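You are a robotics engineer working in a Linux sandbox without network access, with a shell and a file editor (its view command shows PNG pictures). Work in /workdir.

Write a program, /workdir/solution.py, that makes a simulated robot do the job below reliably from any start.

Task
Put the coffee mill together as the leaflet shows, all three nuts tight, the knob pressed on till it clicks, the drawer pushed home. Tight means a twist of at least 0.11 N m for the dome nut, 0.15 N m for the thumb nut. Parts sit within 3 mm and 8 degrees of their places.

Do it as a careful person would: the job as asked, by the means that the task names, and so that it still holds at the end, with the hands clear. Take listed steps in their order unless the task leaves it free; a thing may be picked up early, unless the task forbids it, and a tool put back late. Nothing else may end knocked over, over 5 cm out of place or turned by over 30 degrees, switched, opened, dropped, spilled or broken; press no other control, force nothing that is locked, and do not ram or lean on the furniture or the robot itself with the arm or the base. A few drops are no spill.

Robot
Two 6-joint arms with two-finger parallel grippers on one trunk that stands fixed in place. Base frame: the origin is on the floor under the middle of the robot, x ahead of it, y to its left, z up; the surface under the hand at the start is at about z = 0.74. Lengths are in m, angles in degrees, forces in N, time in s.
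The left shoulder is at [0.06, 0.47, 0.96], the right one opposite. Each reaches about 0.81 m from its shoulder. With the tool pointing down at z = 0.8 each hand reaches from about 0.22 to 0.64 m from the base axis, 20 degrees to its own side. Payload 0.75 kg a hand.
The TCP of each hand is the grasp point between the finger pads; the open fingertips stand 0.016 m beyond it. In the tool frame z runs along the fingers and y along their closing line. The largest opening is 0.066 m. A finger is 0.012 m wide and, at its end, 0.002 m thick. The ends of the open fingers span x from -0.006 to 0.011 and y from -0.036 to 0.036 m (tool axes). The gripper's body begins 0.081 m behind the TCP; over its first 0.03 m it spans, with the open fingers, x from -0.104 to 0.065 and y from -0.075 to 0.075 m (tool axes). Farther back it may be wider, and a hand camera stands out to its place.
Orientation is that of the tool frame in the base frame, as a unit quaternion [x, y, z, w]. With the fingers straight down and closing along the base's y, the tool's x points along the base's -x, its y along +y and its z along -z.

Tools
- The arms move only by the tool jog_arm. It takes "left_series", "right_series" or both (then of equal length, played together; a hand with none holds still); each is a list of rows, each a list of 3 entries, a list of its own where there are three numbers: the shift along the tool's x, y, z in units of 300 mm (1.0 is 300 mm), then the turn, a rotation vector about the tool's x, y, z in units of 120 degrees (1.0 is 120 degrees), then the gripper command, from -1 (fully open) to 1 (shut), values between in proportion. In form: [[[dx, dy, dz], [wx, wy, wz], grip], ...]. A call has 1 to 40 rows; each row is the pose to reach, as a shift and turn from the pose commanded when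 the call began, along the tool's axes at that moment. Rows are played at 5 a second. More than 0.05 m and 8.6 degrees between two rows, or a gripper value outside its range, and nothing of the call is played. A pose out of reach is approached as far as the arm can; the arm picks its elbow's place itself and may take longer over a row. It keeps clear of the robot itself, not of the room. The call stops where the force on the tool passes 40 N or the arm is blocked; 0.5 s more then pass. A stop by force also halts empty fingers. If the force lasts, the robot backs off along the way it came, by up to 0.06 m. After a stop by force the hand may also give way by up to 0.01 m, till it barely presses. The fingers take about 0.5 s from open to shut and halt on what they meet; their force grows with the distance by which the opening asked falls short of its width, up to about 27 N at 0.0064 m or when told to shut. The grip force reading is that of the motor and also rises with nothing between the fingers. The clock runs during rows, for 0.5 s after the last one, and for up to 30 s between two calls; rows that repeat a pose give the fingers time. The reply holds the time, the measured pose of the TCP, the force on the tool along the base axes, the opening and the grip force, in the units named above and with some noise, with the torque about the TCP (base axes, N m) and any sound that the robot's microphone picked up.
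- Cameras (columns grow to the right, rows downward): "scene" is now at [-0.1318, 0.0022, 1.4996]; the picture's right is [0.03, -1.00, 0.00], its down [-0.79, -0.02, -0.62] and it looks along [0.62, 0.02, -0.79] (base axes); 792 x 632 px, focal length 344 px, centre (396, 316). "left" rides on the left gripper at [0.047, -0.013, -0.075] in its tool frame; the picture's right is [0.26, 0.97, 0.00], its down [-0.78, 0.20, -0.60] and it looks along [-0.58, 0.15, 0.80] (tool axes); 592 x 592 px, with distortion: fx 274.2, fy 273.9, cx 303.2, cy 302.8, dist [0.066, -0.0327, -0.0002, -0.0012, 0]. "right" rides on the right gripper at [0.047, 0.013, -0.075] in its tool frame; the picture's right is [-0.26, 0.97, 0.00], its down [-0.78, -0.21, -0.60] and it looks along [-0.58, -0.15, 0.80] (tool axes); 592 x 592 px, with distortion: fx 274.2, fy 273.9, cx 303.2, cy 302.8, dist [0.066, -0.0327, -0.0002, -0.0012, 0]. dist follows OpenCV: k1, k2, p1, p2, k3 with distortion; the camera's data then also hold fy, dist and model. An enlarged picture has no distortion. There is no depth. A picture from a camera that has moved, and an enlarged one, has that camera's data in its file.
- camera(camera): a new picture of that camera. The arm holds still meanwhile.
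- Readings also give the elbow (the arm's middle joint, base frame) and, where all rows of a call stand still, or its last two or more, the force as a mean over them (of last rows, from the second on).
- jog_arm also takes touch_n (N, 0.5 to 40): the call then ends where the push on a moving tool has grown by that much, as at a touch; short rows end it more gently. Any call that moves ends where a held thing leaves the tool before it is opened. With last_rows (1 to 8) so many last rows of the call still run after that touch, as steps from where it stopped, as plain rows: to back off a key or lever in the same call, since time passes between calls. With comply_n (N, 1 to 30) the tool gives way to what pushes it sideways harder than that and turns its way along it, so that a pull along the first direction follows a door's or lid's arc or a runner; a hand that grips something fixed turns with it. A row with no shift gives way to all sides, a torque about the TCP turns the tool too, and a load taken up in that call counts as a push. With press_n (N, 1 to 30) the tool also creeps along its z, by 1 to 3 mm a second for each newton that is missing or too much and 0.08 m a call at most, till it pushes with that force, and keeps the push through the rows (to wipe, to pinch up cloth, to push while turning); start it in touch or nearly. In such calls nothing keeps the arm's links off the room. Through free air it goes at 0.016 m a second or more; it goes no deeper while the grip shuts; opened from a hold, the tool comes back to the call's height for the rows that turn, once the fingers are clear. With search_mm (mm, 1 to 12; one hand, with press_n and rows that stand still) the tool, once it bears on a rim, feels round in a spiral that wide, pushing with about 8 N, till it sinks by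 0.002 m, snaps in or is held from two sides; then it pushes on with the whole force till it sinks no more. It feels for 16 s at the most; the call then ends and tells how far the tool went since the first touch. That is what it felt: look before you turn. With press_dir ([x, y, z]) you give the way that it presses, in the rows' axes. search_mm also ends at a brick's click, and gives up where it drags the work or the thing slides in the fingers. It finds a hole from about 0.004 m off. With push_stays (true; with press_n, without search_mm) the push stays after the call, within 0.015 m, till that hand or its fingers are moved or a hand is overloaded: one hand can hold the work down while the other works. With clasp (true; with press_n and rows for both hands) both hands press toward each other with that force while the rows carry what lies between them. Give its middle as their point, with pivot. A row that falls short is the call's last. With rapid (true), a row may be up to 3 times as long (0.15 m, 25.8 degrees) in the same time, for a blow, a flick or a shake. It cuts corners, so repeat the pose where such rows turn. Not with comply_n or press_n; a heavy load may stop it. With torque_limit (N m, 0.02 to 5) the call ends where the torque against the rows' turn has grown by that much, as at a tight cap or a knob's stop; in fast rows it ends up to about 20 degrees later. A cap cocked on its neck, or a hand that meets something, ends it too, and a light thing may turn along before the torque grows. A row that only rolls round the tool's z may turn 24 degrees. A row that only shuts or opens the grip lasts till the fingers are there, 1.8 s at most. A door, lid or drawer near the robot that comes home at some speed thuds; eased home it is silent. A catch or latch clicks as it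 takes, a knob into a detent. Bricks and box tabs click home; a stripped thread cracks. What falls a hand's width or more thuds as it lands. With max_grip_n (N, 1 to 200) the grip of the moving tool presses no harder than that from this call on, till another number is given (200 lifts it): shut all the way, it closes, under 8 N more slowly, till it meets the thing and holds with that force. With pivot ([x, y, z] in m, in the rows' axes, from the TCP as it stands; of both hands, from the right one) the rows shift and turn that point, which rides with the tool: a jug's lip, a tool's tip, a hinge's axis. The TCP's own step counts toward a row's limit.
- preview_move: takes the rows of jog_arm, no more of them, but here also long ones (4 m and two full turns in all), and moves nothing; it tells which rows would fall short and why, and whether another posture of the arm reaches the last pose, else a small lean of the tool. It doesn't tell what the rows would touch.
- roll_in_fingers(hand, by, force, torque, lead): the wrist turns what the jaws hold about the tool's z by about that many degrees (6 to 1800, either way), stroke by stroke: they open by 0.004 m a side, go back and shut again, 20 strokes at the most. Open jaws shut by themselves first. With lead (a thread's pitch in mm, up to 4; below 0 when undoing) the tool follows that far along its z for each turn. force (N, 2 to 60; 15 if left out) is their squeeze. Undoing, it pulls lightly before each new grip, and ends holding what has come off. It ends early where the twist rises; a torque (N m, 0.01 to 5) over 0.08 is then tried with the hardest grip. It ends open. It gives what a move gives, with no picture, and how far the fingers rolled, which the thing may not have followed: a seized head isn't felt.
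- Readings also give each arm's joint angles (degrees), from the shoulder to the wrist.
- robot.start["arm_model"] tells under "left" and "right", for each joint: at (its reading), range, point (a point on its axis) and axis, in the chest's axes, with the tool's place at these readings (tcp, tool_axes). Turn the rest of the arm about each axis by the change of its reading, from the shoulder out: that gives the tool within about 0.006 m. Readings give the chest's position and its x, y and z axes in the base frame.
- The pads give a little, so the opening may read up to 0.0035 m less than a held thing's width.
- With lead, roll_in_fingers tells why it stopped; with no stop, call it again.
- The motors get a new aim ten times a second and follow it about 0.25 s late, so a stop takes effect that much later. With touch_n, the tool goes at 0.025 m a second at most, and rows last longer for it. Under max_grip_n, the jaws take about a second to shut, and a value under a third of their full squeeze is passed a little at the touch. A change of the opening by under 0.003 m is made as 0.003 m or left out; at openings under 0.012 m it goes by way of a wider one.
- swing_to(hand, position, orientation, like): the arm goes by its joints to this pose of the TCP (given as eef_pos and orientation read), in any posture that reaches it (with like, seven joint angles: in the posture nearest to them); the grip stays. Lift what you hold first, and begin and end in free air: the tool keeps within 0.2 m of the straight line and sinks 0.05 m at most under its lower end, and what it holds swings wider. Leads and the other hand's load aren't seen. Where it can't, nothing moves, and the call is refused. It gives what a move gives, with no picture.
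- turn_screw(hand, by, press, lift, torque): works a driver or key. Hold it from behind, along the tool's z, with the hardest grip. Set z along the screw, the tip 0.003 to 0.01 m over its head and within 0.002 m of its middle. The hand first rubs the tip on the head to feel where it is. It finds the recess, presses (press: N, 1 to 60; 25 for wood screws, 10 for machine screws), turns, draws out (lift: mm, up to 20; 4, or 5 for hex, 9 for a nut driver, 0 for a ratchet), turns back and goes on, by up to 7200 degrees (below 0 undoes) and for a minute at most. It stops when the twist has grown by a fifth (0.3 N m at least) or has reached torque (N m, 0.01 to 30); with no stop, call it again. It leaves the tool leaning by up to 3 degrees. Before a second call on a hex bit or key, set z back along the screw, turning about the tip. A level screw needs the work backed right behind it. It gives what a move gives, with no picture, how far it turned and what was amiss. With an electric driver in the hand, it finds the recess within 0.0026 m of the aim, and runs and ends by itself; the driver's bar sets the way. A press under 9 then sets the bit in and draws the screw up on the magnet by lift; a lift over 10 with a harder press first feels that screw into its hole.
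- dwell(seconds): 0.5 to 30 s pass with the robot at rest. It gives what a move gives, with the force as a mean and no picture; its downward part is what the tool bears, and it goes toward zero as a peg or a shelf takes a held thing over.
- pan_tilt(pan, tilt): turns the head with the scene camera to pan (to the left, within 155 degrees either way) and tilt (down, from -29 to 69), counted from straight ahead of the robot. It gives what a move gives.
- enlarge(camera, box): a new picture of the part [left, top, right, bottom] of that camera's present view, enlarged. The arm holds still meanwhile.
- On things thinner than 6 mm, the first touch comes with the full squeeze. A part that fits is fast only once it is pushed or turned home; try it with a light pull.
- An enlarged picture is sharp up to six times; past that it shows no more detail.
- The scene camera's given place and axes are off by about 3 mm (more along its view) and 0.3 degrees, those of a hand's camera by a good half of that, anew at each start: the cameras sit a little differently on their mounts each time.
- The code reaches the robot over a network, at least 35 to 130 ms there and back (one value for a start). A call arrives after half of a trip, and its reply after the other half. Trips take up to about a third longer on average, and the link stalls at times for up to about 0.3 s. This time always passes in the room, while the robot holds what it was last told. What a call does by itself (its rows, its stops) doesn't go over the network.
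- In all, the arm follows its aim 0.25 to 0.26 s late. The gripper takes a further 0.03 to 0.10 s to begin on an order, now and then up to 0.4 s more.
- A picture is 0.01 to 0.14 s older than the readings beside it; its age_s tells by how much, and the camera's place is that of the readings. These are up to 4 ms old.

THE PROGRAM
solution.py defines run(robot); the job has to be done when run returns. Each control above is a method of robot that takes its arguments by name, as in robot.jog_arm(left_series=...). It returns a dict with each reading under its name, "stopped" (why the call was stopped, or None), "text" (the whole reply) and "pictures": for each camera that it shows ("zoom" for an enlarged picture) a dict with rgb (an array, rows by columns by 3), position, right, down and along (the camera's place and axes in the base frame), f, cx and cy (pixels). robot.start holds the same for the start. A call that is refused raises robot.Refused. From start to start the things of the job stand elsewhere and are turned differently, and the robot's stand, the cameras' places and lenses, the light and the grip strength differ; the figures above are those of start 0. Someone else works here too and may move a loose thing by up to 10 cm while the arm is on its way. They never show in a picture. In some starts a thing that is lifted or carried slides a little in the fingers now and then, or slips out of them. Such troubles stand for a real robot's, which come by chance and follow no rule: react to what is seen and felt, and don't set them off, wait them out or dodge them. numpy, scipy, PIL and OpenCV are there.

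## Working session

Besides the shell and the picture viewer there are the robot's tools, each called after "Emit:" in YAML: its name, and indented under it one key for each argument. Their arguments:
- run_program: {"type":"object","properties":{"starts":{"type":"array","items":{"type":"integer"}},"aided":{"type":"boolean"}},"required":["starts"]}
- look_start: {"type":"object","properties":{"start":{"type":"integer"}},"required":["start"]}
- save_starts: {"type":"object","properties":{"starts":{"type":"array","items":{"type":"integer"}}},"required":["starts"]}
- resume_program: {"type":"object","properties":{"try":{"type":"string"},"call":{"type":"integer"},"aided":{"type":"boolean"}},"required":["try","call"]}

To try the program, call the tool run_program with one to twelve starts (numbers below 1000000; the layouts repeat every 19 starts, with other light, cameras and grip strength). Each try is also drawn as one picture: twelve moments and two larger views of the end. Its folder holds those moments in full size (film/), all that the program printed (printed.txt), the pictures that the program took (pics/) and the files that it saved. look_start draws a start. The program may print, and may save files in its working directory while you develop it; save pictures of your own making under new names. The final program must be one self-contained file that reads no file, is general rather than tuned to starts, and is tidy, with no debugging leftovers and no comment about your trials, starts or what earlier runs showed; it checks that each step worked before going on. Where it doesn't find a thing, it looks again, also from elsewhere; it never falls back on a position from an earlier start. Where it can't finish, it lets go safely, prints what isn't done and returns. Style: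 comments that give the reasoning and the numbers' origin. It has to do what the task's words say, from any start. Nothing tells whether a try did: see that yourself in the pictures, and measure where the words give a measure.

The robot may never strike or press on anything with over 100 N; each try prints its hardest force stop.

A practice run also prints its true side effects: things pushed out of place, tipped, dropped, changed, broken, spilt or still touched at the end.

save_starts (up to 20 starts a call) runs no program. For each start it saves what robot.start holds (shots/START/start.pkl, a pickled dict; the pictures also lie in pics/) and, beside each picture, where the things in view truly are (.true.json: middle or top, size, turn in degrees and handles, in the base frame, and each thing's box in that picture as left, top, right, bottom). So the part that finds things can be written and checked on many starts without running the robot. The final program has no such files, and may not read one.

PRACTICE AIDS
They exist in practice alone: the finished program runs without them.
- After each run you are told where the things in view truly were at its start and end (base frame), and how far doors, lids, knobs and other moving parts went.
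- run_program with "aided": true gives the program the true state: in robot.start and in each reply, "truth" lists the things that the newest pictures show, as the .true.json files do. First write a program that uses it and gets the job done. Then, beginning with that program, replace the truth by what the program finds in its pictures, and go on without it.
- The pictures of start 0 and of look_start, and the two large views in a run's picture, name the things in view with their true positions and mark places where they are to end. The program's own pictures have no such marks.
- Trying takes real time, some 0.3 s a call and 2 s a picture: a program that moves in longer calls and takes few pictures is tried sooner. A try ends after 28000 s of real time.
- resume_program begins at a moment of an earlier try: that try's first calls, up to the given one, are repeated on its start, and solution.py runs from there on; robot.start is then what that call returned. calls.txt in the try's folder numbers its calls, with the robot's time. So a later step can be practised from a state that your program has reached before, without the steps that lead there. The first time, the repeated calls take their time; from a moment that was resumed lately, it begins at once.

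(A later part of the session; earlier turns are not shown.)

```bash
cd /workdir && cat src/k_nuts.py
```

```text
# ---------------------------------------------------------------- the nuts

class NutHand:
    """An upright hand round a nut that sits on its thread. It turns the nut in strokes, from -stroke to
    stroke about its azimuth in the case's frame. The threads are right-handed, with 0.8 to 1 mm of pitch."""

    FAST = 23 * DEG  # the robot's limit for a row that only rolls is 24 degrees
    LIGHT = 4.5 * MM  # this squeeze gives two thirds of the full grip
    # The task asks for 0.11 and 0.15 N m. The reading is up to 0.06 off, and the pads slip at about 0.3.
    TWIST = 0.22
    HOLD = 0.15  # N m that a tight nut has to bear the other way; a loose one turns at 0.05
    SEATED = 3.5 * MM  # a nut starts 6 to 7 mm above its seat; seen from above, its height is up to 2.5 mm off

    def __init__(self, mill, nut, seat, arm, azimuth, stroke):
        self.mill, self.nut, self.seat, self.arm, self.azimuth, self.stroke = mill, nut, seat, arm, azimuth, stroke
        self.grip = next(grip for grip in nut.kind.grips if lean_of(grip.tool) > 179 * DEG)
        self.loose = self.grip.width + 7 * MM
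        # The dome nut is low: fingers that are higher slip off it, lower ones grip the crank's hub as well.
        self.leeway = 1.5 * MM if nut.kind is DOME_NUT else 4 * MM
        self.trim = np.zeros(3)  # makes up for the arm's drift while the wrist rocks
        mill.bench.travel(arm, shift(z=HOVER) @ self.tool())
        self.look()
        self.descend(0)

    def tool(self, angle=0.0):
        axes = self.mill.case.pose @ spin(z=self.azimuth) @ spin(y=np.pi) @ spin(z=angle)
        return pose(axes, carry(self.nut.pose, self.grip.tool[:3, 3]))

    def miss(self):
        return self.arm.miss(self.tool(), ON_AXIS)

    def descend(self, angle):
        self.arm.opening = self.loose + 3 * MM
        if self.arm.creep(self.tool(angle), ON_AXIS, fine=12 * MM) > 4 * MM:
            raise Trouble(f"the fingers met something above the {self.nut.kind.name}")

    def look(self):
        """Measure how far the nut still is above its seat."""
        self.seat.assume(self.nut, (inv(self.seat.pose()) @ self.nut.pose)[2, 3])
        if self.mill.see(self.arm, self.nut.corners, Doubt(self.nut, (0.3, 0.3, 1), 0))[self.nut] < 0.4:
            raise Trouble(f"the {self.nut.kind.name} is not on its thread")
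        self.mill.compare(self.nut)  # dev
        return self.seat.height(self.nut)

    def middle(self):
        """The command that holds the hand round the nut, in the middle of its stroke."""
        return shift(*self.trim) @ self.arm.at_ease(self.arm.reach(self.tool()))

    def sweep(self, first, last, pace, opening):
        middle = self.middle()
        return [(middle @ spin(z=angle), opening) for angle in np.linspace(first, last, int(abs(last - first) / pace) + 2)]

    def roll(self, angle):
        """Turn the open hand to an angle of its stroke."""
        self.arm.jog(*zip(*self.sweep(yaw_of(inv(self.middle()) @ self.arm.command), angle, self.FAST, self.loose)))
        return self.arm

    def turn(self, span, pace, squeeze, count=1, **options):
        """Strokes clockwise through the angle span, at pace a row, with the jaws asked that much narrower
        than the nut. Tells the twist that the nut bore at the end, infinite if that stopped the hand."""
        arm = self.roll(-span / 2)
        # The arm sinks at a stop and when the nut drags it along. Only a new descent mends that.
        for _ in range(2):
            if abs(self.miss()[2]) > self.leeway:
                print('settle', self.miss() / MM)  # dev
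                if self.miss()[2] > 0:
                    arm.rise(self.miss()[2] + 0.012)
                self.descend(-span / 2)
                self.roll(-span / 2)
        print('hand', self.miss() / MM, 'trim', self.trim / MM)  # dev
        idle = arm.twist  # dev
        rows = self.sweep(-span / 2, span / 2, pace, self.grip.width - squeeze)
        rows += (self.sweep(span / 2, -span / 2, self.FAST, self.loose) + rows) * (count - 1)
        if arm.jog(*zip(*rows[:40]), **options) and count > 1:
            self.trim = np.clip(self.trim + 0.6 * self.miss(), -6 * MM, 6 * MM)
        twist = np.inf if "torque" in arm.stopped else 0 if arm.stopped else arm.twist * np.sign(span)
        print('turn', round(twist, 2), 'idle', round(idle, 2), round(arm.gap / MM, 1), arm.force, round(yaw_of(inv(self.middle()) @ arm.read) / DEG), 'end', round(self.miss()[2] / MM, 1))  # dev
        arm.set_opening(self.loose)
        return twist

    def run(self, way):
        """Spin the nut down (way = 1) or up (-1) with a light grip, till it resists or gets no farther.
        Tells its height."""
        height = self.seat.height(self.nut)
        for _ in range(10):
            # Five strokes move it by about 0.6 mm.
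            for _ in range(3):
                resists = self.turn(2 * self.stroke * way, self.FAST, self.LIGHT, 5, torque_limit=0.12) > 0.13
                if resists:
                    break
                self.seat.assume(self.nut, min(self.seat.height(self.nut) - 0.6 * MM * way, self.seat.rest))
            before, height = height, self.look()
            if resists and height < self.SEATED or (before - height) * way < 0.5 * MM and not resists:
                break
        return height

    def tighten(self, span):
        """Run the nut down, then turn it slowly with the full grip till it bears the twist again and again."""
        def bears(span, twist, strokes):
            return any(self.turn(span, 2.5 * DEG, self.grip.width, torque_limit=twist) > twist for _ in range(strokes))

        for _ in range(5):
            if self.run(1) < self.SEATED and all(bears(span, self.TWIST, 5) for _ in range(2)):
                # A nut that binds just above its seat stops the hand too, but comes loose at a touch.
                # It has to be unscrewed and started anew.
                if not bears(-span, self.HOLD, 1):
                    print('BOUND')  # dev
                    self.run(-1)
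                elif bears(span, self.TWIST, 5) and self.look() < self.SEATED:
                    return
        raise Trouble(f"the {self.nut.kind.name} does not get tight")

    def turn_crank(self, direction, back):
        """Turn the shaft by the dome nut till the crank points that way in the case's frame. It goes
        clockwise, which cannot undo the nut, unless the other way is shorter than back."""
        for _ in range(20):
            self.mill.see_crank(self.roll(angle) for angle in (0, self.stroke, -self.stroke))
            self.look()
            left = (yaw_of(inv(self.mill.case.pose) @ self.mill.crank.pose) - direction + back) % (2 * np.pi) - back
            print('crank left', round(left / DEG))  # dev
            if abs(left) <= 10 * DEG:
                return
            self.turn(np.clip(left, -2 * self.stroke, 2 * self.stroke), 7 * DEG, self.LIGHT)
        raise Trouble("the crank does not turn")

    def leave(self):
        self.arm.hold()
        self.mill.hands.let_go(self.arm, self.nut)


class Nuts:
    """Puts the nuts on and tightens them."""

    # The shaft turns freely, so the other hand holds the crank. Its open jaws come from outside, nearly level
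    # so as to pass under the first hand, and reach 18 mm past the crank's pin on both sides.
    HOLDS = grips((0, 0, 0), 28, (0,), (-60, -70, -80), np.array([2, 0, -2]) * MM)
    # The crank's end hangs 10 mm low till the nut is down. The fingers cover it in both places.
    CRANK_END, APPROACH = np.array([72, 0, 2]) * MM, 0.05

    def __init__(self, mill):
        self.mill, self.bench, self.hands = mill, mill.bench, mill.hands

    def azimuths(self, nut, seat, stroke, azimuths):
        """The ways in which a hand can stand over a nut and make its strokes, as (effort, arm, azimuth)."""
        place = carry(seat.pose(seat.rest), [0, 0, 0.02])
        tools = np.array([pose(self.mill.case.pose @ spin(z=azimuth) @ spin(y=np.pi), place) for azimuth in azimuths])
        ways = [(effort, arm, azimuth) for arm in self.bench.arms
                for effort, azimuth in zip(stroke_effort(arm, tools, stroke), azimuths) if effort < np.inf]
        if not ways:
            raise Trouble(f"no hand reaches the {nut.kind.name} upright")
        return sorted(ways, key=lambda way: way[0])

    def thumb_nut(self, number):
        seat = self.mill.seats[THUMB_NUT][number]
        nuts = [nut for nut in self.bench.placed if nut.kind is THUMB_NUT]
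        nuts = [nut for nut in nuts if nut.parent is None or norm(offset(nut.pose, seat.pose())[:2]) < 0.02]
        if not nuts:
            raise Trouble("a thumb nut is not to be seen")
        nut = min(nuts, key=lambda nut: norm(offset(nut.pose, seat.pose())[:2]))
        self.mill.put_in(nut, seat)
        outward = np.pi * (seat.local[0, 3] > 0)
        _, arm, azimuth = self.azimuths(nut, seat, THUMB_STROKE, outward + THUMB_AZIMUTHS)[0]
        hand = NutHand(self.mill, nut, seat, arm, azimuth, THUMB_STROKE)
        # Pads that slip for longer roll the hand off the nut.
        hand.tighten(28 * DEG)
        hand.leave()

    def plan_hold(self, nut, seat):
        """Which hand turns the dome nut at which azimuth, and in which direction and how the other one holds
        the crank. It has to be on the side away from the robot's trunk."""
        case, crank, choices = self.mill.case, self.mill.crank, []
        directions = np.arange(-90, 91, 5) * DEG - yaw_of(case.pose)
        for effort, arm, azimuth in self.azimuths(nut, seat, DOME_STROKE, np.arange(0, 360, 30) * DEG):
            holder = self.bench.other(arm)
            for direction, hold in product(directions, self.HOLDS):
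                tool = pose(case.pose @ spin(z=direction), crank.pose[:3, 3]) @ shift(*self.CRANK_END) @ hold.tool
                tools = np.array([tool, tool @ shift(z=-self.APPROACH)])
                choices.append((effort + holder.strain(tools).mean(), arm, azimuth, direction, hold, tools))
        choices = sorted((choice for choice in choices if choice[0] < np.inf), key=lambda choice: choice[0])
        obstacles = self.bench.obstacles(crank)
        for room, (cost, arm, azimuth, direction, hold, tools) in product((0.015, 0.008, 0.002), choices):
            holder = self.bench.other(arm)
            over = pose(case.pose @ spin(z=azimuth) @ spin(y=np.pi), carry(seat.pose(), [0, 0, 0.018]))
            swept = sum((arm.body(arm.links.inverse(over @ spin(z=turn)), 0.032) for turn in np.linspace(-1, 1, 5) * DOME_STROKE), [])
            if all(min(self.bench.clearance(holder, holder.reach(tool), hold.width, obstacles + swept, room)) >= room for tool in tools):
                print('hold', round(cost, 1), arm.side, round(azimuth / DEG), round(direction / DEG), round(180 - lean_of(hold.tool) / DEG), room)  # dev
                return arm, azimuth, direction, hold
        raise Trouble("no hand can hold the crank")

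    def dome_nut(self):
        def holding():
            end = carry(standing(*crank.pose[:3, 3], yaw_of(crank.pose)), self.CRANK_END)
            return pose(self.mill.case.pose @ spin(z=direction), end) @ hold.tool

        nut, seat, crank = self.bench.the(DOME_NUT), self.mill.seats[DOME_NUT][0], self.mill.crank
        self.bench.face_case()
        if nut.parent is seat.parent:
            self.mill.find_crank()
        self.mill.put_in(nut, seat)
        self.mill.checkpoint('dome_on')  # dev
        arm, azimuth, direction, hold = self.plan_hold(nut, seat)
        hand, holder = NutHand(self.mill, nut, seat, arm, azimuth, DOME_STROKE), self.bench.other(arm)
        hand.turn_crank(direction, 10 * DEG)
        holder.opening = hold.width
        self.bench.travel(holder, holding() @ shift(z=-self.APPROACH), alone=False)
        if self.bench.measure([self.bench.snap(holder)], self.mill.doubts())[crank] < 0.4:
            raise Trouble("the crank is not where it was seen")
        if holder.creep(holding(), way=holding()[:3, 2], fine=20 * MM, pace=4 * MM) > 5 * MM:
            raise Trouble("the fingers met the crank's end")
        holder.hold()
        # The play of the square and of the holding hand takes up half of a stroke.
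        hand.tighten(2 * DOME_STROKE)
        # The nut has drawn the crank level.
        self.mill.seats[CRANK][0].assume(crank, 0)
        self.bench.withdraw(holder)
        self.bench.park(holder)
        # In the leaflet the crank points along the case's x.
        hand.turn_crank(0, 90 * DEG)
        hand.leave()
```

```bash
cd /workdir && cat src/j_mill.py
```

```text
# ---------------------------------------------------------------- fitting the parts

SHAFT_TIP, BRIDGE = 0.112, 0.029  # above the cone burr's foot; the hopper's bridge above its foot
NEAR = 0.015  # from this far above a close fit, the descent can still mend what a look has shown


class Seat:
    """Where a part sits on its parent, and the way there in mm above that place: where it first meets
    something (entry), from where on the fit is close (snug), from where it may be let go (slack), and
    where it then comes to rest. It fits after each turn by period, or any way round."""

    def __init__(self, parent, place, entry, snug, slack, rest=0, period=0):
        self.parent, self.local, self.period = parent, shift(*np.array(place) * MM), period * DEG
        self.entry, self.snug, self.slack, self.rest = np.array([entry, snug, slack, rest]) * MM

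    def pose(self, height=0.0):
        return self.parent.pose @ self.local @ shift(z=height)

    def nearest(self, goal, p):
        """The twin of goal that is least turned from p."""
        yaw = yaw_of(inv(goal) @ p)
        return goal @ spin(z=yaw - wrap(yaw, self.period) if self.period else yaw)

    def height(self, thing):
        """How far a part is above the seat; infinite if it is beside it or askew."""
        local = inv(self.pose()) @ thing.pose
        print('height', thing.kind.name, local[:3, 3] / MM, round(lean_of(local) / DEG, 1), round(wrap(yaw_of(local), self.period or 1e-6) / DEG))  # dev
        return local[2, 3] if norm(local[:2, 3]) < 3 * MM and lean_of(local) < 12 * DEG else np.inf

    def assume(self, thing, height):
        """Take a part to be that far above the seat."""
        thing.parent, thing.local = self.parent, inv(self.parent.pose) @ self.nearest(self.pose(height), thing.pose)


class Mill:
    """Puts parts into their seats."""

    def __init__(self, hands):
        self.hands, self.bench = hands, hands.bench
        self.case, self.cone, self.crank = case, cone, crank = [self.bench.the(kind) for kind in (CASE, CONE, CRANK)]
        self.seats = {CONE: [Seat(case, (0, 0, 60), 12, 12, 6)],
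                      RING: [Seat(case, (0, 0, 72), 100, 8, 4, period=90)],
                      HOPPER: [Seat(case, (0, 0, 80), 63, 13, 6, period=180)],
                      THUMB_NUT: [Seat(case, (x, 0, 84), 9, 9, 8, 6) for x in (-70, 70)],
                      BUSH: [Seat(case, (0, 0, 109), 63, 9, 5)],
                      SPRING: [Seat(cone, (0, 0, 67), 45, 36, 10, 2)],
                      COLLAR: [Seat(cone, (0, 0, 83), 29, 20, 8)],
                      CRANK: [Seat(cone, (0, 0, 92), 20, 11, 6, period=90)],
                      DOME_NUT: [Seat(cone, (0, 0, 102), 10, 10, 9, 7)],
                      KNOB: [Seat(crank, (72, 0, 10), 15, 15, 10, 2)]}

    # -------- measuring

    def doubts(self, *more):
        doubts = [Doubt(self.case, 2.5, (0.5, 0.5, 0.8), carry(self.case.pose, [0, 0, 0.09]))]
        cranked = self.crank.parent is self.cone
        if self.cone.parent is self.case:
            # The shaft has play in its bearing; it leans less once the bush holds it.
            lean = 0.5 if self.bench.the(BUSH).parent is self.case else 1.5
            doubts.append(Doubt(self.cone, (0.1, 0.1, 0.3), (lean, lean, 4 * cranked)))
        if cranked:
            doubts.append(Doubt(self.crank, 0.3, (0.7, 0.7, 0)))
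        return list({doubt.thing: doubt for doubt in doubts + list(more)}.values())

    def see(self, arm, points, *doubts):
        """Measure the mill in a whole picture and one enlarged round the points. It counts only if the
        case is in it. Tells what share of each thing's edges was found."""
        before = {thing: thing.local for thing in self.bench.things}
        found = self.bench.measure([self.bench.snap(arm), self.bench.snap(arm, points)], self.doubts(*doubts))
        if found[self.case] < 0.45:
            for thing, local in before.items():
                thing.local = local
            raise Trouble("the case is not where it was seen")
        return found

    def line_up(self, thing, target):
        """Measure a held part and the mill in the same pictures, so that the arm's errors drop out."""
        near = carry(target, list(product((-0.015, 0.015), repeat=3)))
        for _ in range(2):
            before = thing.local
            if self.see(thing.parent, np.vstack([thing.corners, near]), self.hands.held_doubt(thing))[thing] > 0.5:
                return
            thing.local = before
            if not self.hands.see_held(thing):
                raise Trouble(f"the {thing.kind.name} has slipped in the fingers")

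    def views(self, point, arm=None):
        """Yields an arm whose camera is on a point: the given one as it stands, then each from above."""
        seen = arm is not None
        if seen:
            yield arm
        for arm in sorted(self.bench.arms, key=lambda arm: norm(arm.links.shoulder - point)):
            tool = self.bench.viewpoint(arm, point, 0.07, tilt=10 * DEG)
            if tool is not None:
                self.bench.travel(arm, tool)
                seen = True
                yield arm
        if not seen:
            raise Trouble("no hand gets a view of the mill")

    def sits(self, thing, seat, arm=None):
        """Whether a part has come to rest in its seat. One that sticks on the way counts as loose again."""
        height = np.clip((inv(seat.pose()) @ thing.pose)[2, 3], 0, seat.slack)
        for arm in self.views(carry(seat.pose(), thing.kind.shape.middle * UP), arm):
            seat.assume(thing, (height + min(height, seat.rest)) / 2)
            doubt = Doubt(thing, (0.5, 0.5, 2), (1.5, 1.5, 3 if seat.period else 0))
            support = self.see(arm, thing.corners, doubt)[thing]
            self.compare(thing)  # dev
            if support > 0.5:
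                if seat.height(thing) < seat.rest + 3 * MM:
                    return True
                thing.attach(None)
                return False
        thing.parent = thing.local = None
        raise Trouble(f"the {thing.kind.name} is not to be seen in its place")

    # -------- fitting

    def lower(self, thing, seat, goal, **options):
        return thing.parent.creep(seat.nearest(goal, thing.pose) @ inv(thing.local), thing.local[:3, 3], **options)

    def approach(self, thing, seat):
        """Line a held part up and lower it to just above its close fit. Tells whether it got there."""
        self.line_up(thing, seat.pose(seat.entry))
        if seat.entry > seat.snug + NEAR:
            # First the bore goes over the shaft's tip, wherever that leans.
            tip = pose(seat.pose(), carry(self.cone.pose, [0, 0, SHAFT_TIP - BRIDGE * (thing.kind is HOPPER)]))
            self.lower(thing, seat, tip, fine=12 * MM, pace=3 * MM, exact=1.2 * MM)
            if thing.kind is BUSH:
                # Its bore is narrow, so it follows the shaft past the shoulders of the square.
                self.lower(thing, seat, pose(tip, carry(self.cone.pose, [0, 0, 0.088])), fine=np.inf, pace=3 * MM, gain=0.3)
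        return self.lower(thing, seat, seat.pose(seat.snug + NEAR), fine=10 * MM, pace=3 * MM) < 5 * MM

    def thread(self, thing, seat, aside):
        """Lower a held part into the close fit, aiming that far aside along the camera's view, in which
        direction the pictures are least sure."""
        aside = shift(*aside * unit((thing.pose[:3, 3] - (thing.parent.pose @ thing.parent.mount)[:3, 3]) * [1, 1, 0]))
        self.lower(thing, seat, aside @ seat.pose(seat.snug + 2 * MM), exact=0.7 * MM)
        print('gate', offset(thing.pose, aside @ seat.pose(seat.snug))[:3] / MM)  # dev
        # Once it is guided, the part decides where the hand goes.
        left = self.lower(thing, seat, aside @ seat.pose(seat.rest - MM), fine=np.inf, pace=max(seat.snug / 10, 2 * MM), gain=0.2)
        print('left', round(left / MM, 1), thing.parent.force)  # dev

    def offer(self, thing, seat):
        """Fetch a part and bring it into its seat, as far as it goes without force. Tells the arm."""
        def look():
            self.line_up(thing, seat.pose())
            seat.height(thing)  # dev
            x, y, z = (inv(seat.pose()) @ thing.pose)[:3, 3]
            return np.hypot(x, y), z

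        above = seat.entry + LEAD_IN
        plan = self.hands.fetch(thing, Target(twins(seat.pose(), seat.period), above))
        arm, near = plan.arm, False
        self.bench.travel(arm, shift(z=above) @ plan.goal @ inv(thing.local))
        for attempt, aside in enumerate(np.array([0, 0, 1, -1, 0, 1.5, -1.5]) * MM):
            if not near and self.approach(thing, seat):
                near = look()[1] > seat.snug
            if near:
                self.thread(thing, seat, aside)
            miss, height = look()
            # A part that sticks in the chamfer is helped by feeling round. The knob would swing the crank away.
            if seat.slack < height < seat.snug + 2 * MM and miss < 1.5 * MM and attempt and thing.kind not in (CRANK, KNOB):
                arm.press(-UP, 8, search_mm=2)
                miss, height = look()
            if seat.height(thing) < seat.slack:
                return arm
            # Measured at the rim, the miss is known best, so the next try goes by that look.
            near = height < seat.snug + 5 * MM and miss < 5 * MM
            arm.hold()
            arm.rise(0.028 if near else above + 0.01 - height)
            if thing is self.crank and near and attempt and miss < 1.5 * MM:
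                # It rides on the square. Its hole has 15 degrees of play, so three turns cover all.
                self.cone.local = self.cone.local @ spin(z=30 * DEG)
        raise Trouble(f"the {thing.kind.name} does not go into its place")

    def put_in(self, thing, seat):
        if thing.parent is seat.parent and self.sits(thing, seat):
            return
        for _ in range(3):
            if thing is self.crank and thing.local is not None:
                self.see_square()
            arm = self.offer(thing, seat)
            self.hands.release(thing, seat.parent)
            if self.sits(thing, seat, arm):
                return
        raise Trouble(f"the {thing.kind.name} sticks above its place")

    def add(self, kind):
        self.put_in(self.bench.the(kind), self.seats[kind][0])

    def see_square(self):
        """Find out how the square on the shaft is turned."""
        arm = next(self.views(carry(self.cone.pose, [0, 0, 0.098])))
        self.see(arm, carry(self.cone.pose, SQUARE.corners * [4, 4, 1]))
        picture = self.bench.snap(arm, carry(self.cone.pose, SQUARE.corners))
        turns = [spin(z=angle * DEG) for angle in range(-45, 45, 3)]
        evidence = self.bench.evidence(picture, SQUARE, [self.cone.pose @ turn for turn in turns], self.cone)
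        self.cone.local = self.cone.local @ turns[evidence.argmax()]
        self.compare(self.cone)  # dev

    def see_crank(self, views):
        """Find out how far the shaft has turned with the crank on it; the shaft leans toward the crank.
        A finger may hide the crank, so views are added till one direction stands out."""
        turns, evidence = np.array([spin(z=angle * DEG) for angle in range(0, 360, 3)]), 0
        for arm in views:
            places = self.case.pose @ turns @ self.cone.local @ self.crank.local
            evidence = evidence + self.bench.evidence(self.bench.snap(arm), CRANK.shape, places, self.crank)
            rivals = np.roll(evidence, -evidence.argmax())[7:-6]
            print('crank seen', evidence.argmax() * 3, round(evidence.max()), round(rivals.max()))  # dev
            if evidence.max() > max(rivals.max(), 0) + 25:
                break
        self.cone.local = turns[evidence.argmax()] @ self.cone.local
        return arm

    def find_crank(self, arm=None):
        """The same from above, for when the crank may have swung."""
        return self.see_crank(self.views(carry(self.cone.pose, [0, 0, SHAFT_TIP + 0.02]), arm))

    # -------- the knob

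    def press_knob(self):
        """Put the knob on the crank's pin and press it till it clicks. The shut fingertips press on its
        top: in the jaws it would be held askew and bind."""
        def clicked():
            return any(sound in arm.heard for arm in self.bench.arms for sound in ("snap", "click"))

        knob, seat, arm = self.bench.the(KNOB), self.seats[KNOB][0], None
        if knob.parent is self.crank:
            arm = self.find_crank()
        else:
            for each in self.bench.arms:
                each.heard = ""
            self.put_in(knob, seat)
        for _ in range(3):
            if clicked():
                break
            plan = self.hands.plan(knob, None, Target([knob.pose], grips=KNOB_PRESSES))
            if plan is None:
                raise Trouble("no hand can press on the knob")
            arm, tool = plan.arm, plan.grip.tool
            self.bench.travel(arm, shift(z=HOVER) @ plan.goal @ tool)
            if self.see(arm, knob.corners, Doubt(knob, (0.5, 0.5, 2), (1, 1, 0)))[knob] < 0.5:
                raise Trouble("the knob is not where it was seen")
            arm.opening = 0.0
            arm.creep(knob.pose @ tool, TIPS, fine=10 * MM, pace=3 * MM)
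            # Push fits take up to 30 N.
            for force in (15, 22, 30):
                if not clicked():
                    arm.press(-UP, force)
                    print('pressed', force, (inv(seat.pose()) @ arm.pose)[:3, 3] / MM, clicked())  # dev
            self.bench.retreat(arm, HOVER)
            arm.set_opening(arm.OPEN)
            arm = self.find_crank(arm)
        if not self.sits(knob, seat, arm):
            raise Trouble("the knob is not on its pin")
        if not clicked():
            print("The knob has borne 30 N, but no click was heard.")

    # -------- the drawer

    def drawer_at(self, distance, height=0.0):
        """The drawer's pose that far out from home."""
        return self.case.pose @ DRAWER_HOME @ shift(y=-distance, z=height)

    def drawer_out(self):
        local = inv(self.drawer_at(0)) @ self.bench.the(DRAWER).pose
        print('drawer', local[:3, 3] / MM, rotvec(local) / DEG)  # dev
        return -local[1, 3]

    def drawer_entering(self, depth, aside=0, height=0, yaw=0, dip=0):
        """The drawer's pose with its far end that deep in the opening, aside of its middle and above
        its floor (mm), and turned and dipped about that end (degrees)."""
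        end = self.drawer_at(-depth * MM, height * MM) @ standing(aside * MM, 0, 0, yaw * DEG)
        return end @ spin(x=-dip * DEG) @ shift(y=-DRAWER_DEPTH)

    def back_out(self, drawer):
        """Draw the held drawer out of the opening, if it is in there, so that it can be lifted."""
        x, y, z = (inv(self.drawer_entering(-10)) @ drawer.pose)[:3, 3]
        if y > 0 and abs(x) < 0.03 and z < 0.03:
            # It jams if its front hangs low.
            drawer.parent.rise(max(3 * MM - z, 0))
            drawer.parent.line(shift(*-self.case.pose[:3, 1] * (y + 0.012)) @ drawer.parent.pose, 0.05)

    def insert_drawer(self, arm):
        """Hold the drawer by its sides and put it into the opening, till the fingers are near the case.

        It has only 0.7 mm of room on each side. So it comes turned by 6 degrees, which puts one corner 6 mm
        ahead. That corner enters well inside the opening; then the drawer goes sideways to the opening's
        edge, which lines the other corner up. It also comes with its far end dipped by 4 degrees, because
        the hand sinks by up to 5 mm on the way in."""
        def place(depth, aside=0, height=1.0, yaw=0, dip=4):
            return self.drawer_entering(depth, aside * side, height, yaw * side, dip) @ inv(drawer.local)

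        def move(tool, way, point=None, **options):
            point = carry(drawer.local, [0, DRAWER_DEPTH, 0]) if point is None else point
            arm.creep(tool, point, self.case.pose[:3, :3] @ unit(way), **options)
            self.drawer_out()  # dev

        def look():
            self.line_up(drawer, self.drawer_at(0))
            self.compare(drawer)  # dev
            return (DRAWER_DEPTH - self.drawer_out()) / MM

        drawer, run_up, last = self.bench.the(DRAWER), DRAWER_RUN_UP / MM, (DRAWER_DEPTH - DRAWER_LEFT) / MM
        start = shift(y=-last * MM - DRAWER_RUN_UP, z=DRAWER_RUN_UP)
        self.hands.fetch(drawer, Target([self.drawer_entering(last)], also=[start], grips=DRAWER_GRIPS, arms=[arm]))
        # With this corner ahead, straightening the drawer takes back some of the tilt that the swing gives the hand.
        side = -np.sign(carry(inv(self.case.pose), arm.links.shoulder)[0] * drawer_slant(arm, self.case.pose))
        print('slant', drawer_slant(arm, self.case.pose), side)  # dev
        for _ in range(3):
            self.bench.travel(arm, place(-run_up, -2.5, run_up - 5, 6))
            look()
            # The leading corner comes down on the ledge before the opening, where the camera sees both.
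            move(place(-6.5, -2.5, 1.5, 6), (0, 1, -1), exact=MM)
            look()
            move(place(0, -2.5, 1, 6), (0, 1, 0), swing=True)
            move(place(0.5, 1.3, 1, 6), (side, 0, 0), pace=1.5 * MM, swing=True)
            move(place(17, 1, 1, 3), (0, 1, 0), pace=3 * MM, gain=0.4, swing=True)
            arm.hold()
            # Now the opening guides the far end and the drawer swings in the pads, so it is the pads that are
            # steered; from here the drawer is measured 2 mm too high. One that is stuck pushes the case
            # along, so its depth is looked at after each stretch.
            before, depth = 3, look()
            while before + 4 < depth < last - 5:
                move(place(min(depth + 14, last), height=3, dip=0), (0, 1, 0), PAD, pace=3 * MM, gain=0.4, swing=True)
                arm.hold()
                before, depth = depth, look()
            if depth > last - 8:
                return self.hands.release(drawer, self.case)
            self.back_out(drawer)
        raise Trouble("the drawer does not go into the opening")

    def push_drawer(self):
        """Put the drawer in and push it home."""
        def look():
            if self.see(arm, drawer.corners, Doubt(drawer, (0.5, 3, 0.7), (1.5, 0.3, 0.7)))[drawer] < 0.45:
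                drawer.parent = drawer.local = None
                raise Trouble("the drawer is not in the opening")
            self.compare(drawer)  # dev
            return self.drawer_out()

        drawer = self.bench.the(DRAWER)
        self.bench.face_case()
        arm = min(self.bench.arms, key=lambda arm: drawer_effort(arm, self.case.pose[None])[0])
        if drawer.parent is not self.case:
            self.insert_drawer(arm)
        # The hand is aimed past home, as its joints give. The case then slides before anything is forced.
        for beyond in (2 * MM, 4 * MM, 6 * MM):
            before = shift(y=-self.drawer_out() - 0.012)
            plan = self.hands.plan(drawer, None, Target([self.drawer_at(0)], 0.01, [before], DRAWER_PUSHES, [arm]))
            if plan is None:
                raise Trouble("no hand can push the drawer")
            tool, ahead = plan.grip.tool, self.case.pose[:3, 1]
            arm.opening = plan.grip.width + 16 * MM
            self.bench.travel(arm, shift(z=HOVER) @ self.drawer_at(0) @ before @ tool)
            arm.creep(self.drawer_at(look() + 0.012) @ tool, fine=0, pace=4 * MM)
            arm.creep(self.drawer_at(-beyond) @ tool, way=ahead, pace=4 * MM, swing=True)
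            drawer.local = DRAWER_HOME
            arm.line(shift(*-0.015 * ahead + 0.01 * UP) @ arm.pose, 0.05)
            self.bench.retreat(arm, HOVER)
            if look() < 1.5 * MM:
                return
        raise Trouble("the drawer does not go home")
```

```bash
cd /workdir && cat src/e_arm.py src/a_geom.py
```

```text
# ---------------------------------------------------------------- arms

class Linkage:
    """Kinematics of one arm: waist, shoulder, elbow and a ball wrist (roll, pitch, roll)."""

    JOINTS = [0, 1, 3, 4, 5, 6]  # the third of the seven readings is a dummy

    def __init__(self, model, chest):
        at = np.array(model["at"]) * DEG
        points = np.array(model["point"]) + chest
        self.shoulder = points[1]
        self.upper = norm(points[3] - points[1])
        self.fore = norm(points[5] - points[3])
        self.hand = norm(np.array(model["tcp"]) + chest - points[5])
        # The upper arm is cranked forward by this angle.
        self.crank = np.arctan2(norm((points[3] - points[1])[:2]), (points[3] - points[1])[2]) - at[1]
        # The left arm counts its turning joints the other way round.
        way = np.sign(model["axis"][0][2])
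        self.signs = np.array([way, 1, 1, way, 1, way])
        self.limits = np.array(model["range"])[self.JOINTS].T * DEG

    def frames(self, q):
        """Poses of the forearm, from the elbow along z, and of the tool."""
        q = q * self.signs
        waist = rot((0, 0, q[0]))
        elbow = self.shoulder + waist @ rot((0, q[1] + self.crank, 0))[:, 2] * self.upper
        fore = waist @ rot((0, q[1] + q[2], 0))
        tool = fore @ rot((0, 0, q[3])) @ rot((0, q[4], 0)) @ rot((0, 0, q[5]))
        return pose(fore, elbow), pose(tool, elbow + fore[:, 2] * self.fore + tool[:, 2] * self.hand)

    def forward(self, q):
        return self.frames(q)[1]

    def inverse(self, tools):
        """Joint angles for any array of tool poses, elbow up and forearm least rolled; NaN out of reach."""
        x, y, z = np.moveaxis(tools[..., :3, 3] - tools[..., :3, 2] * self.hand - self.shoulder, -1, 0)
        span = np.sqrt(x * x + y * y + z * z)
        span = np.where((span > 0.1) & (span < self.upper + self.fore), span, np.nan)
        lift = np.arccos((self.upper ** 2 + span ** 2 - self.fore ** 2) / (2 * self.upper * span))
        elbow = np.arccos((span ** 2 - self.upper ** 2 - self.fore ** 2) / (2 * self.upper * self.fore)) + self.crank
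        waist, shoulder = np.arctan2(y, x), np.arctan2(np.hypot(x, y), z) - lift - self.crank
        rest = about(1, -shoulder - elbow) @ about(2, -waist) @ tools[..., :3, :3]
        roll = wrap(np.arctan2(rest[..., 1, 2], rest[..., 0, 2]), np.pi)
        rest = about(2, -roll) @ rest
        pitch, turn = np.arctan2(rest[..., 0, 2], rest[..., 2, 2]), np.arctan2(rest[..., 1, 0], rest[..., 1, 1])
        return np.stack([waist, shoulder, elbow, roll, pitch, turn], -1) * self.signs

    def margin(self, q):
        """How far the posture is from the joints' ends, a stretched elbow and a straight wrist. Near a
        straight wrist the robot may choose the posture with the forearm turned over."""
        ends = np.minimum(q - self.limits[0], self.limits[1] - q).min(-1) - DEG
        return np.min([ends, q[..., 2] - self.crank - 6 * DEG, q[..., 4] - 12 * DEG, 85 * DEG - abs(q[..., 3])], 0)


class Arm:
    """One arm. pose and posture are the true ones, as far as the calibration knows them."""

    ROW_SHIFT, ROW_TURN = 0.045, 8 * DEG  # just under the robot's limits for one row
    OPEN = 0.066
    SHOULDER = np.array([0, -1, 0, 0, 0, 0])  # the change of posture that raises the whole arm
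    # How far the command has to lead each joint before it follows, backward and forward
    # (measured by stepping each joint). The shoulder also sags under the arm's weight.
    STICKING = np.array([[-0.12, -2.0, -0.6, -0.15, -0.3, -0.15], [0.12, -0.35, 0.05, 0.1, 0.1, 0.15]]) * DEG
    FIRM = 8  # N; in a free descent the joints' friction alone reads as 4 to 7 N
    WOUND_UP = 0.022  # the waist and the wrist are soft: this far ahead, the command pushes with about 11 N
    parent = None

    def __init__(self, robot, side):
        start = robot.start
        self.robot, self.side = robot, side
        self.links = Linkage(start["arm_model"][side], np.array(start["chest position"]))
        self.zero = np.zeros(6)  # true joint angles less the read ones
        self.heard = ""  # the sounds that the replies have told of
        self.note(start)
        self.command, self.opening = self.read.copy(), self.OPEN
        self.lens = Picture(start["pictures"][side])
        self.given_mount = inv(self.read) @ self.lens.given
        self.mount = self.fit_mount(self.lens)

    def fit_mount(self, picture):
        """The camera's true place on the hand, from the fingers' edges. It is given about 2 mm off."""
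        spread = np.array([2 * MM] * 3 + [0.17 * DEG] * 3)
        sights = [Sight(picture, FINGER, lambda x, at=at: inv(nudged(self.given_mount, x)) @ at, solid=False)
                  for _, at in self.pieces(np.eye(4), self.gap)[:2]]
        return nudged(self.given_mount, refine(sights, search(sights, np.zeros(6), np.diag(spread)), spread)[0])

    def note(self, reply):
        side = self.side
        self.joints = np.array(reply[side + "_joint angles"])[Linkage.JOINTS] * DEG
        self.gap, self.force = reply[side + "_finger_gap"], np.array(reply[side + "_wrist_force"])
        self.torque = np.array(reply[side + "_torque"])
        self.heard += "".join(line for line in reply["text"].splitlines() if "heard" in line)
        self.settle(pose(Rotation.from_quat(reply[side + "_orientation"]).as_matrix(), reply[side + "_eef_pos"]))

    def settle(self, read):
        self.read = read
        self.pose = self.local = self.corrected(read, self.joints, self.zero)
        # The pose is given more finely than the joint angles.
        exact, rough = self.links.inverse(self.pose), self.joints + self.zero
        self.posture = exact if np.abs(exact - rough).max() < DEG else rough

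    def corrected(self, read, joints, zero):
        return self.links.forward(joints + zero) @ inv(self.links.forward(joints)) @ read

    @staticmethod
    def pieces(tool, gap):
        """The fingers and the hand, as (shape, pose)."""
        return [(FINGER, tool @ np.diag([1, side, 1, 1]) @ shift(y=gap / 2)) for side in (1, -1)] + [(HAND, tool)]

    def body(self, q, gap):
        """The same with the forearm, in a posture."""
        forearm, tool = self.links.frames(q)
        return self.pieces(tool, gap) + [(FOREARM, forearm)]

    def strain(self, tools):
        """How awkward each tool pose is; infinite out of reach. The arm errs most along the line from
        its shoulder, the more the farther it is stretched, so the jaws had best close across that line."""
        q = self.links.inverse(tools) - self.zero
        bend, margin = q[..., 2] - self.links.crank, self.links.margin(q)
        strain = (np.maximum(50 * DEG - bend, 0) / (25 * DEG)) ** 2 + (q[..., 3] / (50 * DEG)) ** 2 \
            + (np.maximum(35 * DEG - q[..., 4], 0) / (20 * DEG)) ** 2 + (q[..., 5] / (110 * DEG)) ** 2
        return np.where(margin > DEG, strain + (np.maximum(10 * DEG - margin, 0) / (4 * DEG)) ** 2, np.inf)

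    def reach(self, tool):
        q = self.links.inverse(tool)
        if not self.links.margin(q - self.zero) > 0:
            raise Trouble(f"the {self.side} hand cannot reach there")
        return q

    # -------- moves

    def jog(self, commands, openings, **options):
        """Play commanded poses, each with its opening of the jaws. Tells whether all were played."""
        moves = [inv(self.command) @ command for command in commands]
        rows = [[(m[:3, 3] / 0.3).round(7).tolist(), (rotvec(m) / (120 * DEG)).round(7).tolist(),
                 float(np.clip(1 - 2 * opening / self.OPEN, -1, 1))] for m, opening in zip(moves, openings)]
        reply = self.robot.jog_arm(**{self.side + "_series": rows}, **options)
        self.note(reply)
        self.command, self.opening = commands[-1], openings[-1]
        self.twist, self.stopped = -self.torque @ self.pose[:3, 2], reply["stopped"] or ""
        if self.stopped or "out of reach" in reply["text"]:
            self.hold()
            return False
        return True

    def play(self, commands, **options):
        """The same for any number of poses, with rows added where a step is too long."""
        poses = []
        for goal in commands:
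            last = poses[-1] if poses else self.command
            step = offset(last, goal)
            poses += between(last, goal, int(max(norm(step[:3]) / self.ROW_SHIFT, norm(step[3:]) / self.ROW_TURN)) + 1)
        return all(self.jog(poses[first:first + 40], [self.opening] * 40, **options) for first in range(0, len(poses), 40))

    def press(self, way, force, **options):
        """Push along way with a force for a moment, then ease off."""
        self.jog([self.command] * 6, [self.opening] * 6, press_n=force, press_dir=(way @ self.command[:3, :3]).tolist(), **options)
        self.hold()

    def aim(self, command):
        """A short step to a commanded pose. It scatters by 0.1 mm where a jogged row scatters by 0.4 mm."""
        self.command = command
        try:
            reply = self.robot.swing_to(
                hand=self.side, position=command[:3, 3].tolist(), like=np.insert(self.links.inverse(command) / DEG, 2, 0).tolist(),
                orientation=Rotation.from_matrix(command[:3, :3]).as_quat().tolist())
        except self.robot.Refused as refusal:
            raise Trouble(f"the {self.side} arm refuses a step ({refusal})") from None
        self.note(reply)
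        return not reply["stopped"]

    def at_ease(self, q):
        """The command under which the arm stays in a posture and presses on nothing."""
        return self.links.forward(q - self.zero + self.STICKING.mean(0))

    def hold(self):
        """Rest where the arm is. This also makes the command known again after a stop."""
        self.aim(self.at_ease(self.posture))

    def follow(self, postures, speed=0.2):
        """Pass through the postures, setting off and arriving gently: the soft joints would swing."""
        postures = np.array([self.posture, *postures])
        poses = [self.links.forward(q) for q in postures]
        steps = [offset(a, b) for a, b in zip(poses, poses[1:])]
        # A turn of one radian takes as long as 0.28 m of way.
        length = np.r_[0, np.cumsum([max(norm(s[:3]), 0.28 * norm(s[3:]), 1e-6) for s in steps])]
        rows = int(length[-1] / speed * 5) + 4
        pace = np.minimum(np.minimum(np.arange(rows) + 0.5, rows - np.arange(rows) - 0.5), 3.5)
        marks = np.r_[0, np.cumsum(pace)] / pace.sum() * length[-1]
        path = np.array([np.interp(marks, length, joint) for joint in postures.T]).T
        change = np.diff(path, axis=0)
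        share = np.minimum(np.abs(change) / np.abs(change).max(1, keepdims=True).clip(1e-9) * 5, 1)
        lead = np.where(change > 0, self.STICKING[1], self.STICKING[0]) * share
        if not self.play([self.links.forward(q) for q in path[1:] + lead - self.zero]):
            raise Trouble(f"the {self.side} arm was stopped on its way")

    def line(self, goal, speed=0.1):
        """Go straight to a tool pose, or as far toward it as the arm reaches."""
        postures = self.links.inverse(np.array(between(self.pose, goal, 12)))
        self.follow(postures[np.cumprod(self.links.margin(postures - self.zero) > 0) > 0], speed)

    def rise(self, height):
        self.line(shift(z=height) @ self.pose)

    def set_opening(self, opening):
        self.opening = min(opening, self.OPEN)
        self.play([self.command])

    def push(self, way):
        """How far the command is ahead of the tool along way: friction, and what the tool presses on."""
        return (self.command[:3, 3] - self.read[:3, 3]) @ way

    def miss(self, goal, point):
        """What is missing for a point of the tool to be where it is at the goal."""
        return carry(goal, point) - carry(self.pose, point)

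    def step(self, move, turn, point, swing):
        """A short step of a point of the tool. A joint that turns back first sticks. The shoulder sticks
        for up to 2 degrees, so it waits instead, and the wrist makes up for it by a slight tilt. With swing,
        the elbow waits as well. The waist sticks for 0.1 degrees either way, which is added."""
        here, changes = self.links.forward(self.posture), self.posture + 1e-4 * np.eye(6)
        rates = np.array([offset(here @ shift(*point), self.links.forward(q) @ shift(*point)) for q in changes]).T / 1e-4
        # 0.1 mm off the place counts as much as 0.5 degrees of tilt.
        weights = np.repeat([1 / (0.1 * MM), 1 / (0.5 * DEG)], 3)
        rates, wanted = rates * weights[:, None], np.r_[move, turn] * weights
        change = np.linalg.solve(rates, wanted)
        if swing or change[1] < 0 and move[2] < -0.5 * MM:
            change = np.linalg.lstsq(rates * [1, 0, not swing, 1, 1, 1], wanted, rcond=None)[0]
        command, way = self.links.inverse(self.command), np.sign(change[0])
        slack = max(0.08 * DEG - way * (command - self.links.inverse(self.read))[0], 0)
        change[0] += way * slack * min(abs(change[0]) / (0.03 * DEG), 1)
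        return self.aim(self.links.forward(command + change))

    def creep(self, goal, point=PAD, way=-UP, fine=18 * MM, pace=2 * MM, gain=0.5, exact=np.inf, swing=False):
        """Bring a point of the tool to its place at the goal along way, and tell how far short it stopped.

        The arm is only exact while it keeps going one way in even steps, so the last, fine part of the
        way goes at that pace. Each step mends a share (gain) of the sideways miss. On the last 3 mm the
        steps shorten while that miss is more than exact. On a level way the shoulder and the elbow stick
        for 6 mm and more; swing does without them, for a way across the line from the shoulder."""
        lefts, lead = [], self.links.inverse(self.command) - self.links.inverse(self.read)
        if way[2] < -0.5 and lead[1] < -1.1 * DEG:
            # The shoulder would stick till its command has come round.
            self.aim(self.links.forward(self.links.inverse(self.command) + self.SHOULDER * (lead[1] + 0.7 * DEG)))
        for _ in range(80):
            miss = self.miss(goal, point)
            left = miss @ way
            across, turn = miss - left * way, offset(self.pose, goal)[3:]
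            print('   creep', (miss / MM).round(1), (offset(self.pose, goal)[3:] / DEG).round(1), 'lead', (self.command[:3, 3] - self.read[:3, 3]) / MM, 'f', self.force)  # dev
            waiting = left < 3 * MM and norm(across) > exact and left > -MM
            if left < 0.4 * pace and not waiting:
                break
            lefts.append((left, self.push(way)))
            # Something is in the way when the command runs ahead while the tool stands still.
            stalled = any(old - left < 1.2 * MM and lefts[-1][1] - push > 2.5 * MM for old, push in lefts[-7:])
            if stalled and (self.push(way) > self.WOUND_UP if swing else self.force @ -way > self.FIRM):
                break
            if left > fine + 6 * MM and not swing:
                move = way * min(left - fine, 18 * MM) + 0.9 * across
                pivot = self.command[:3, 3] + self.pose[:3, :3] @ point
                moved = self.play(between(self.command, nudged(self.command, np.r_[move, 0.8 * turn], pivot), 2))
            else:
                moved = self.step(way * (0.6 * MM if waiting else pace) + gain * across, 0.8 * gain * turn, point, swing)
            if not moved:
                self.hold()
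                break
        return self.miss(goal, point) @ way
from collections import namedtuple
from copy import copy
from functools import partial
from itertools import combinations, product

import cv2
import numpy as np
from scipy.optimize import least_squares
from scipy.spatial import ConvexHull, KDTree
from scipy.spatial.transform import Rotation

MM = 0.001
DEG = np.pi / 180
UP = np.array([0.0, 0.0, 1.0])
TABLE = 0.74  # the height of the work surface, as the task gives it


class Trouble(Exception):
    """A step went wrong in a way that another look and another try may mend."""


# ---------------------------------------------------------------- geometry

def rot(vector):
    """Rotation matrix of a rotation vector."""
    return cv2.Rodrigues(np.asarray(vector, float))[0]


def rotvec(matrix):
    return Rotation.from_matrix(matrix[:3, :3]).as_rotvec()


def about(axis, angles):
    """Rotation matrices about the axis with that number, for any array of angles."""
    i, j = (axis + 1) % 3, (axis + 2) % 3
    out = np.zeros(np.shape(angles) + (3, 3))
    out[..., axis, axis] = 1
    out[..., i, i] = out[..., j, j] = np.cos(angles)
    out[..., j, i] = np.sin(angles)
    out[..., i, j] = -out[..., j, i]
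    return out


def pose(rotation=None, position=(0, 0, 0)):
    out = np.eye(4)
    if rotation is not None:
        out[:3, :3] = rotation[:3, :3]
    out[:3, 3] = position
    return out


def shift(x=0.0, y=0.0, z=0.0):
    return pose(None, (x, y, z))


def spin(x=0.0, y=0.0, z=0.0):
    return pose(rot((x, y, z)))


def standing(x, y, z, yaw=0.0):
    return pose(rot((0, 0, yaw)), (x, y, z))


def inv(p):
    return pose(p[:3, :3].T, -p[:3, :3].T @ p[:3, 3])


def carry(p, points):
    return np.asarray(points) @ p[:3, :3].T + p[:3, 3]


def nudged(p, six, pivot=None):
    """The pose shifted, and turned about the pivot or its own origin, along the outer axes."""
    turn = rot(six[3:6])
    pivot = p[:3, 3] if pivot is None else pivot
    return pose(turn @ p[:3, :3], turn @ (p[:3, 3] - pivot) + pivot + six[:3])


def offset(a, b):
    """The six numbers that nudge pose a into pose b."""
    return np.r_[b[:3, 3] - a[:3, 3], rotvec(b[:3, :3] @ a[:3, :3].T)]


def between(a, b, count):
    """Evenly spaced poses after a, up to b."""
    step = offset(a, b) / count
    return [nudged(a, step * (k + 1)) for k in range(count)]


def twins(p, period):
    """The poses that come to the same for a thing with that period about its z; 0 is for a round one."""
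    return [p @ spin(z=angle) for angle in np.arange(0, 2 * np.pi - 1e-6, period or 15 * DEG)]


def norm(v):
    return float(np.linalg.norm(v))


def unit(v):
    return np.asarray(v, float) / max(norm(v), 1e-12)


def wrap(angle, period=2 * np.pi):
    return (angle + period / 2) % period - period / 2


def yaw_of(p):
    return float(np.arctan2(p[1, 0] - p[0, 1], p[0, 0] + p[1, 1]))


def lean_of(p):
    """Angle between a pose's z axis and the outer one."""
    return np.arccos(np.clip(p[..., 2, 2], -1, 1))


def upright(p):
    return lean_of(p) < 30 * DEG
```

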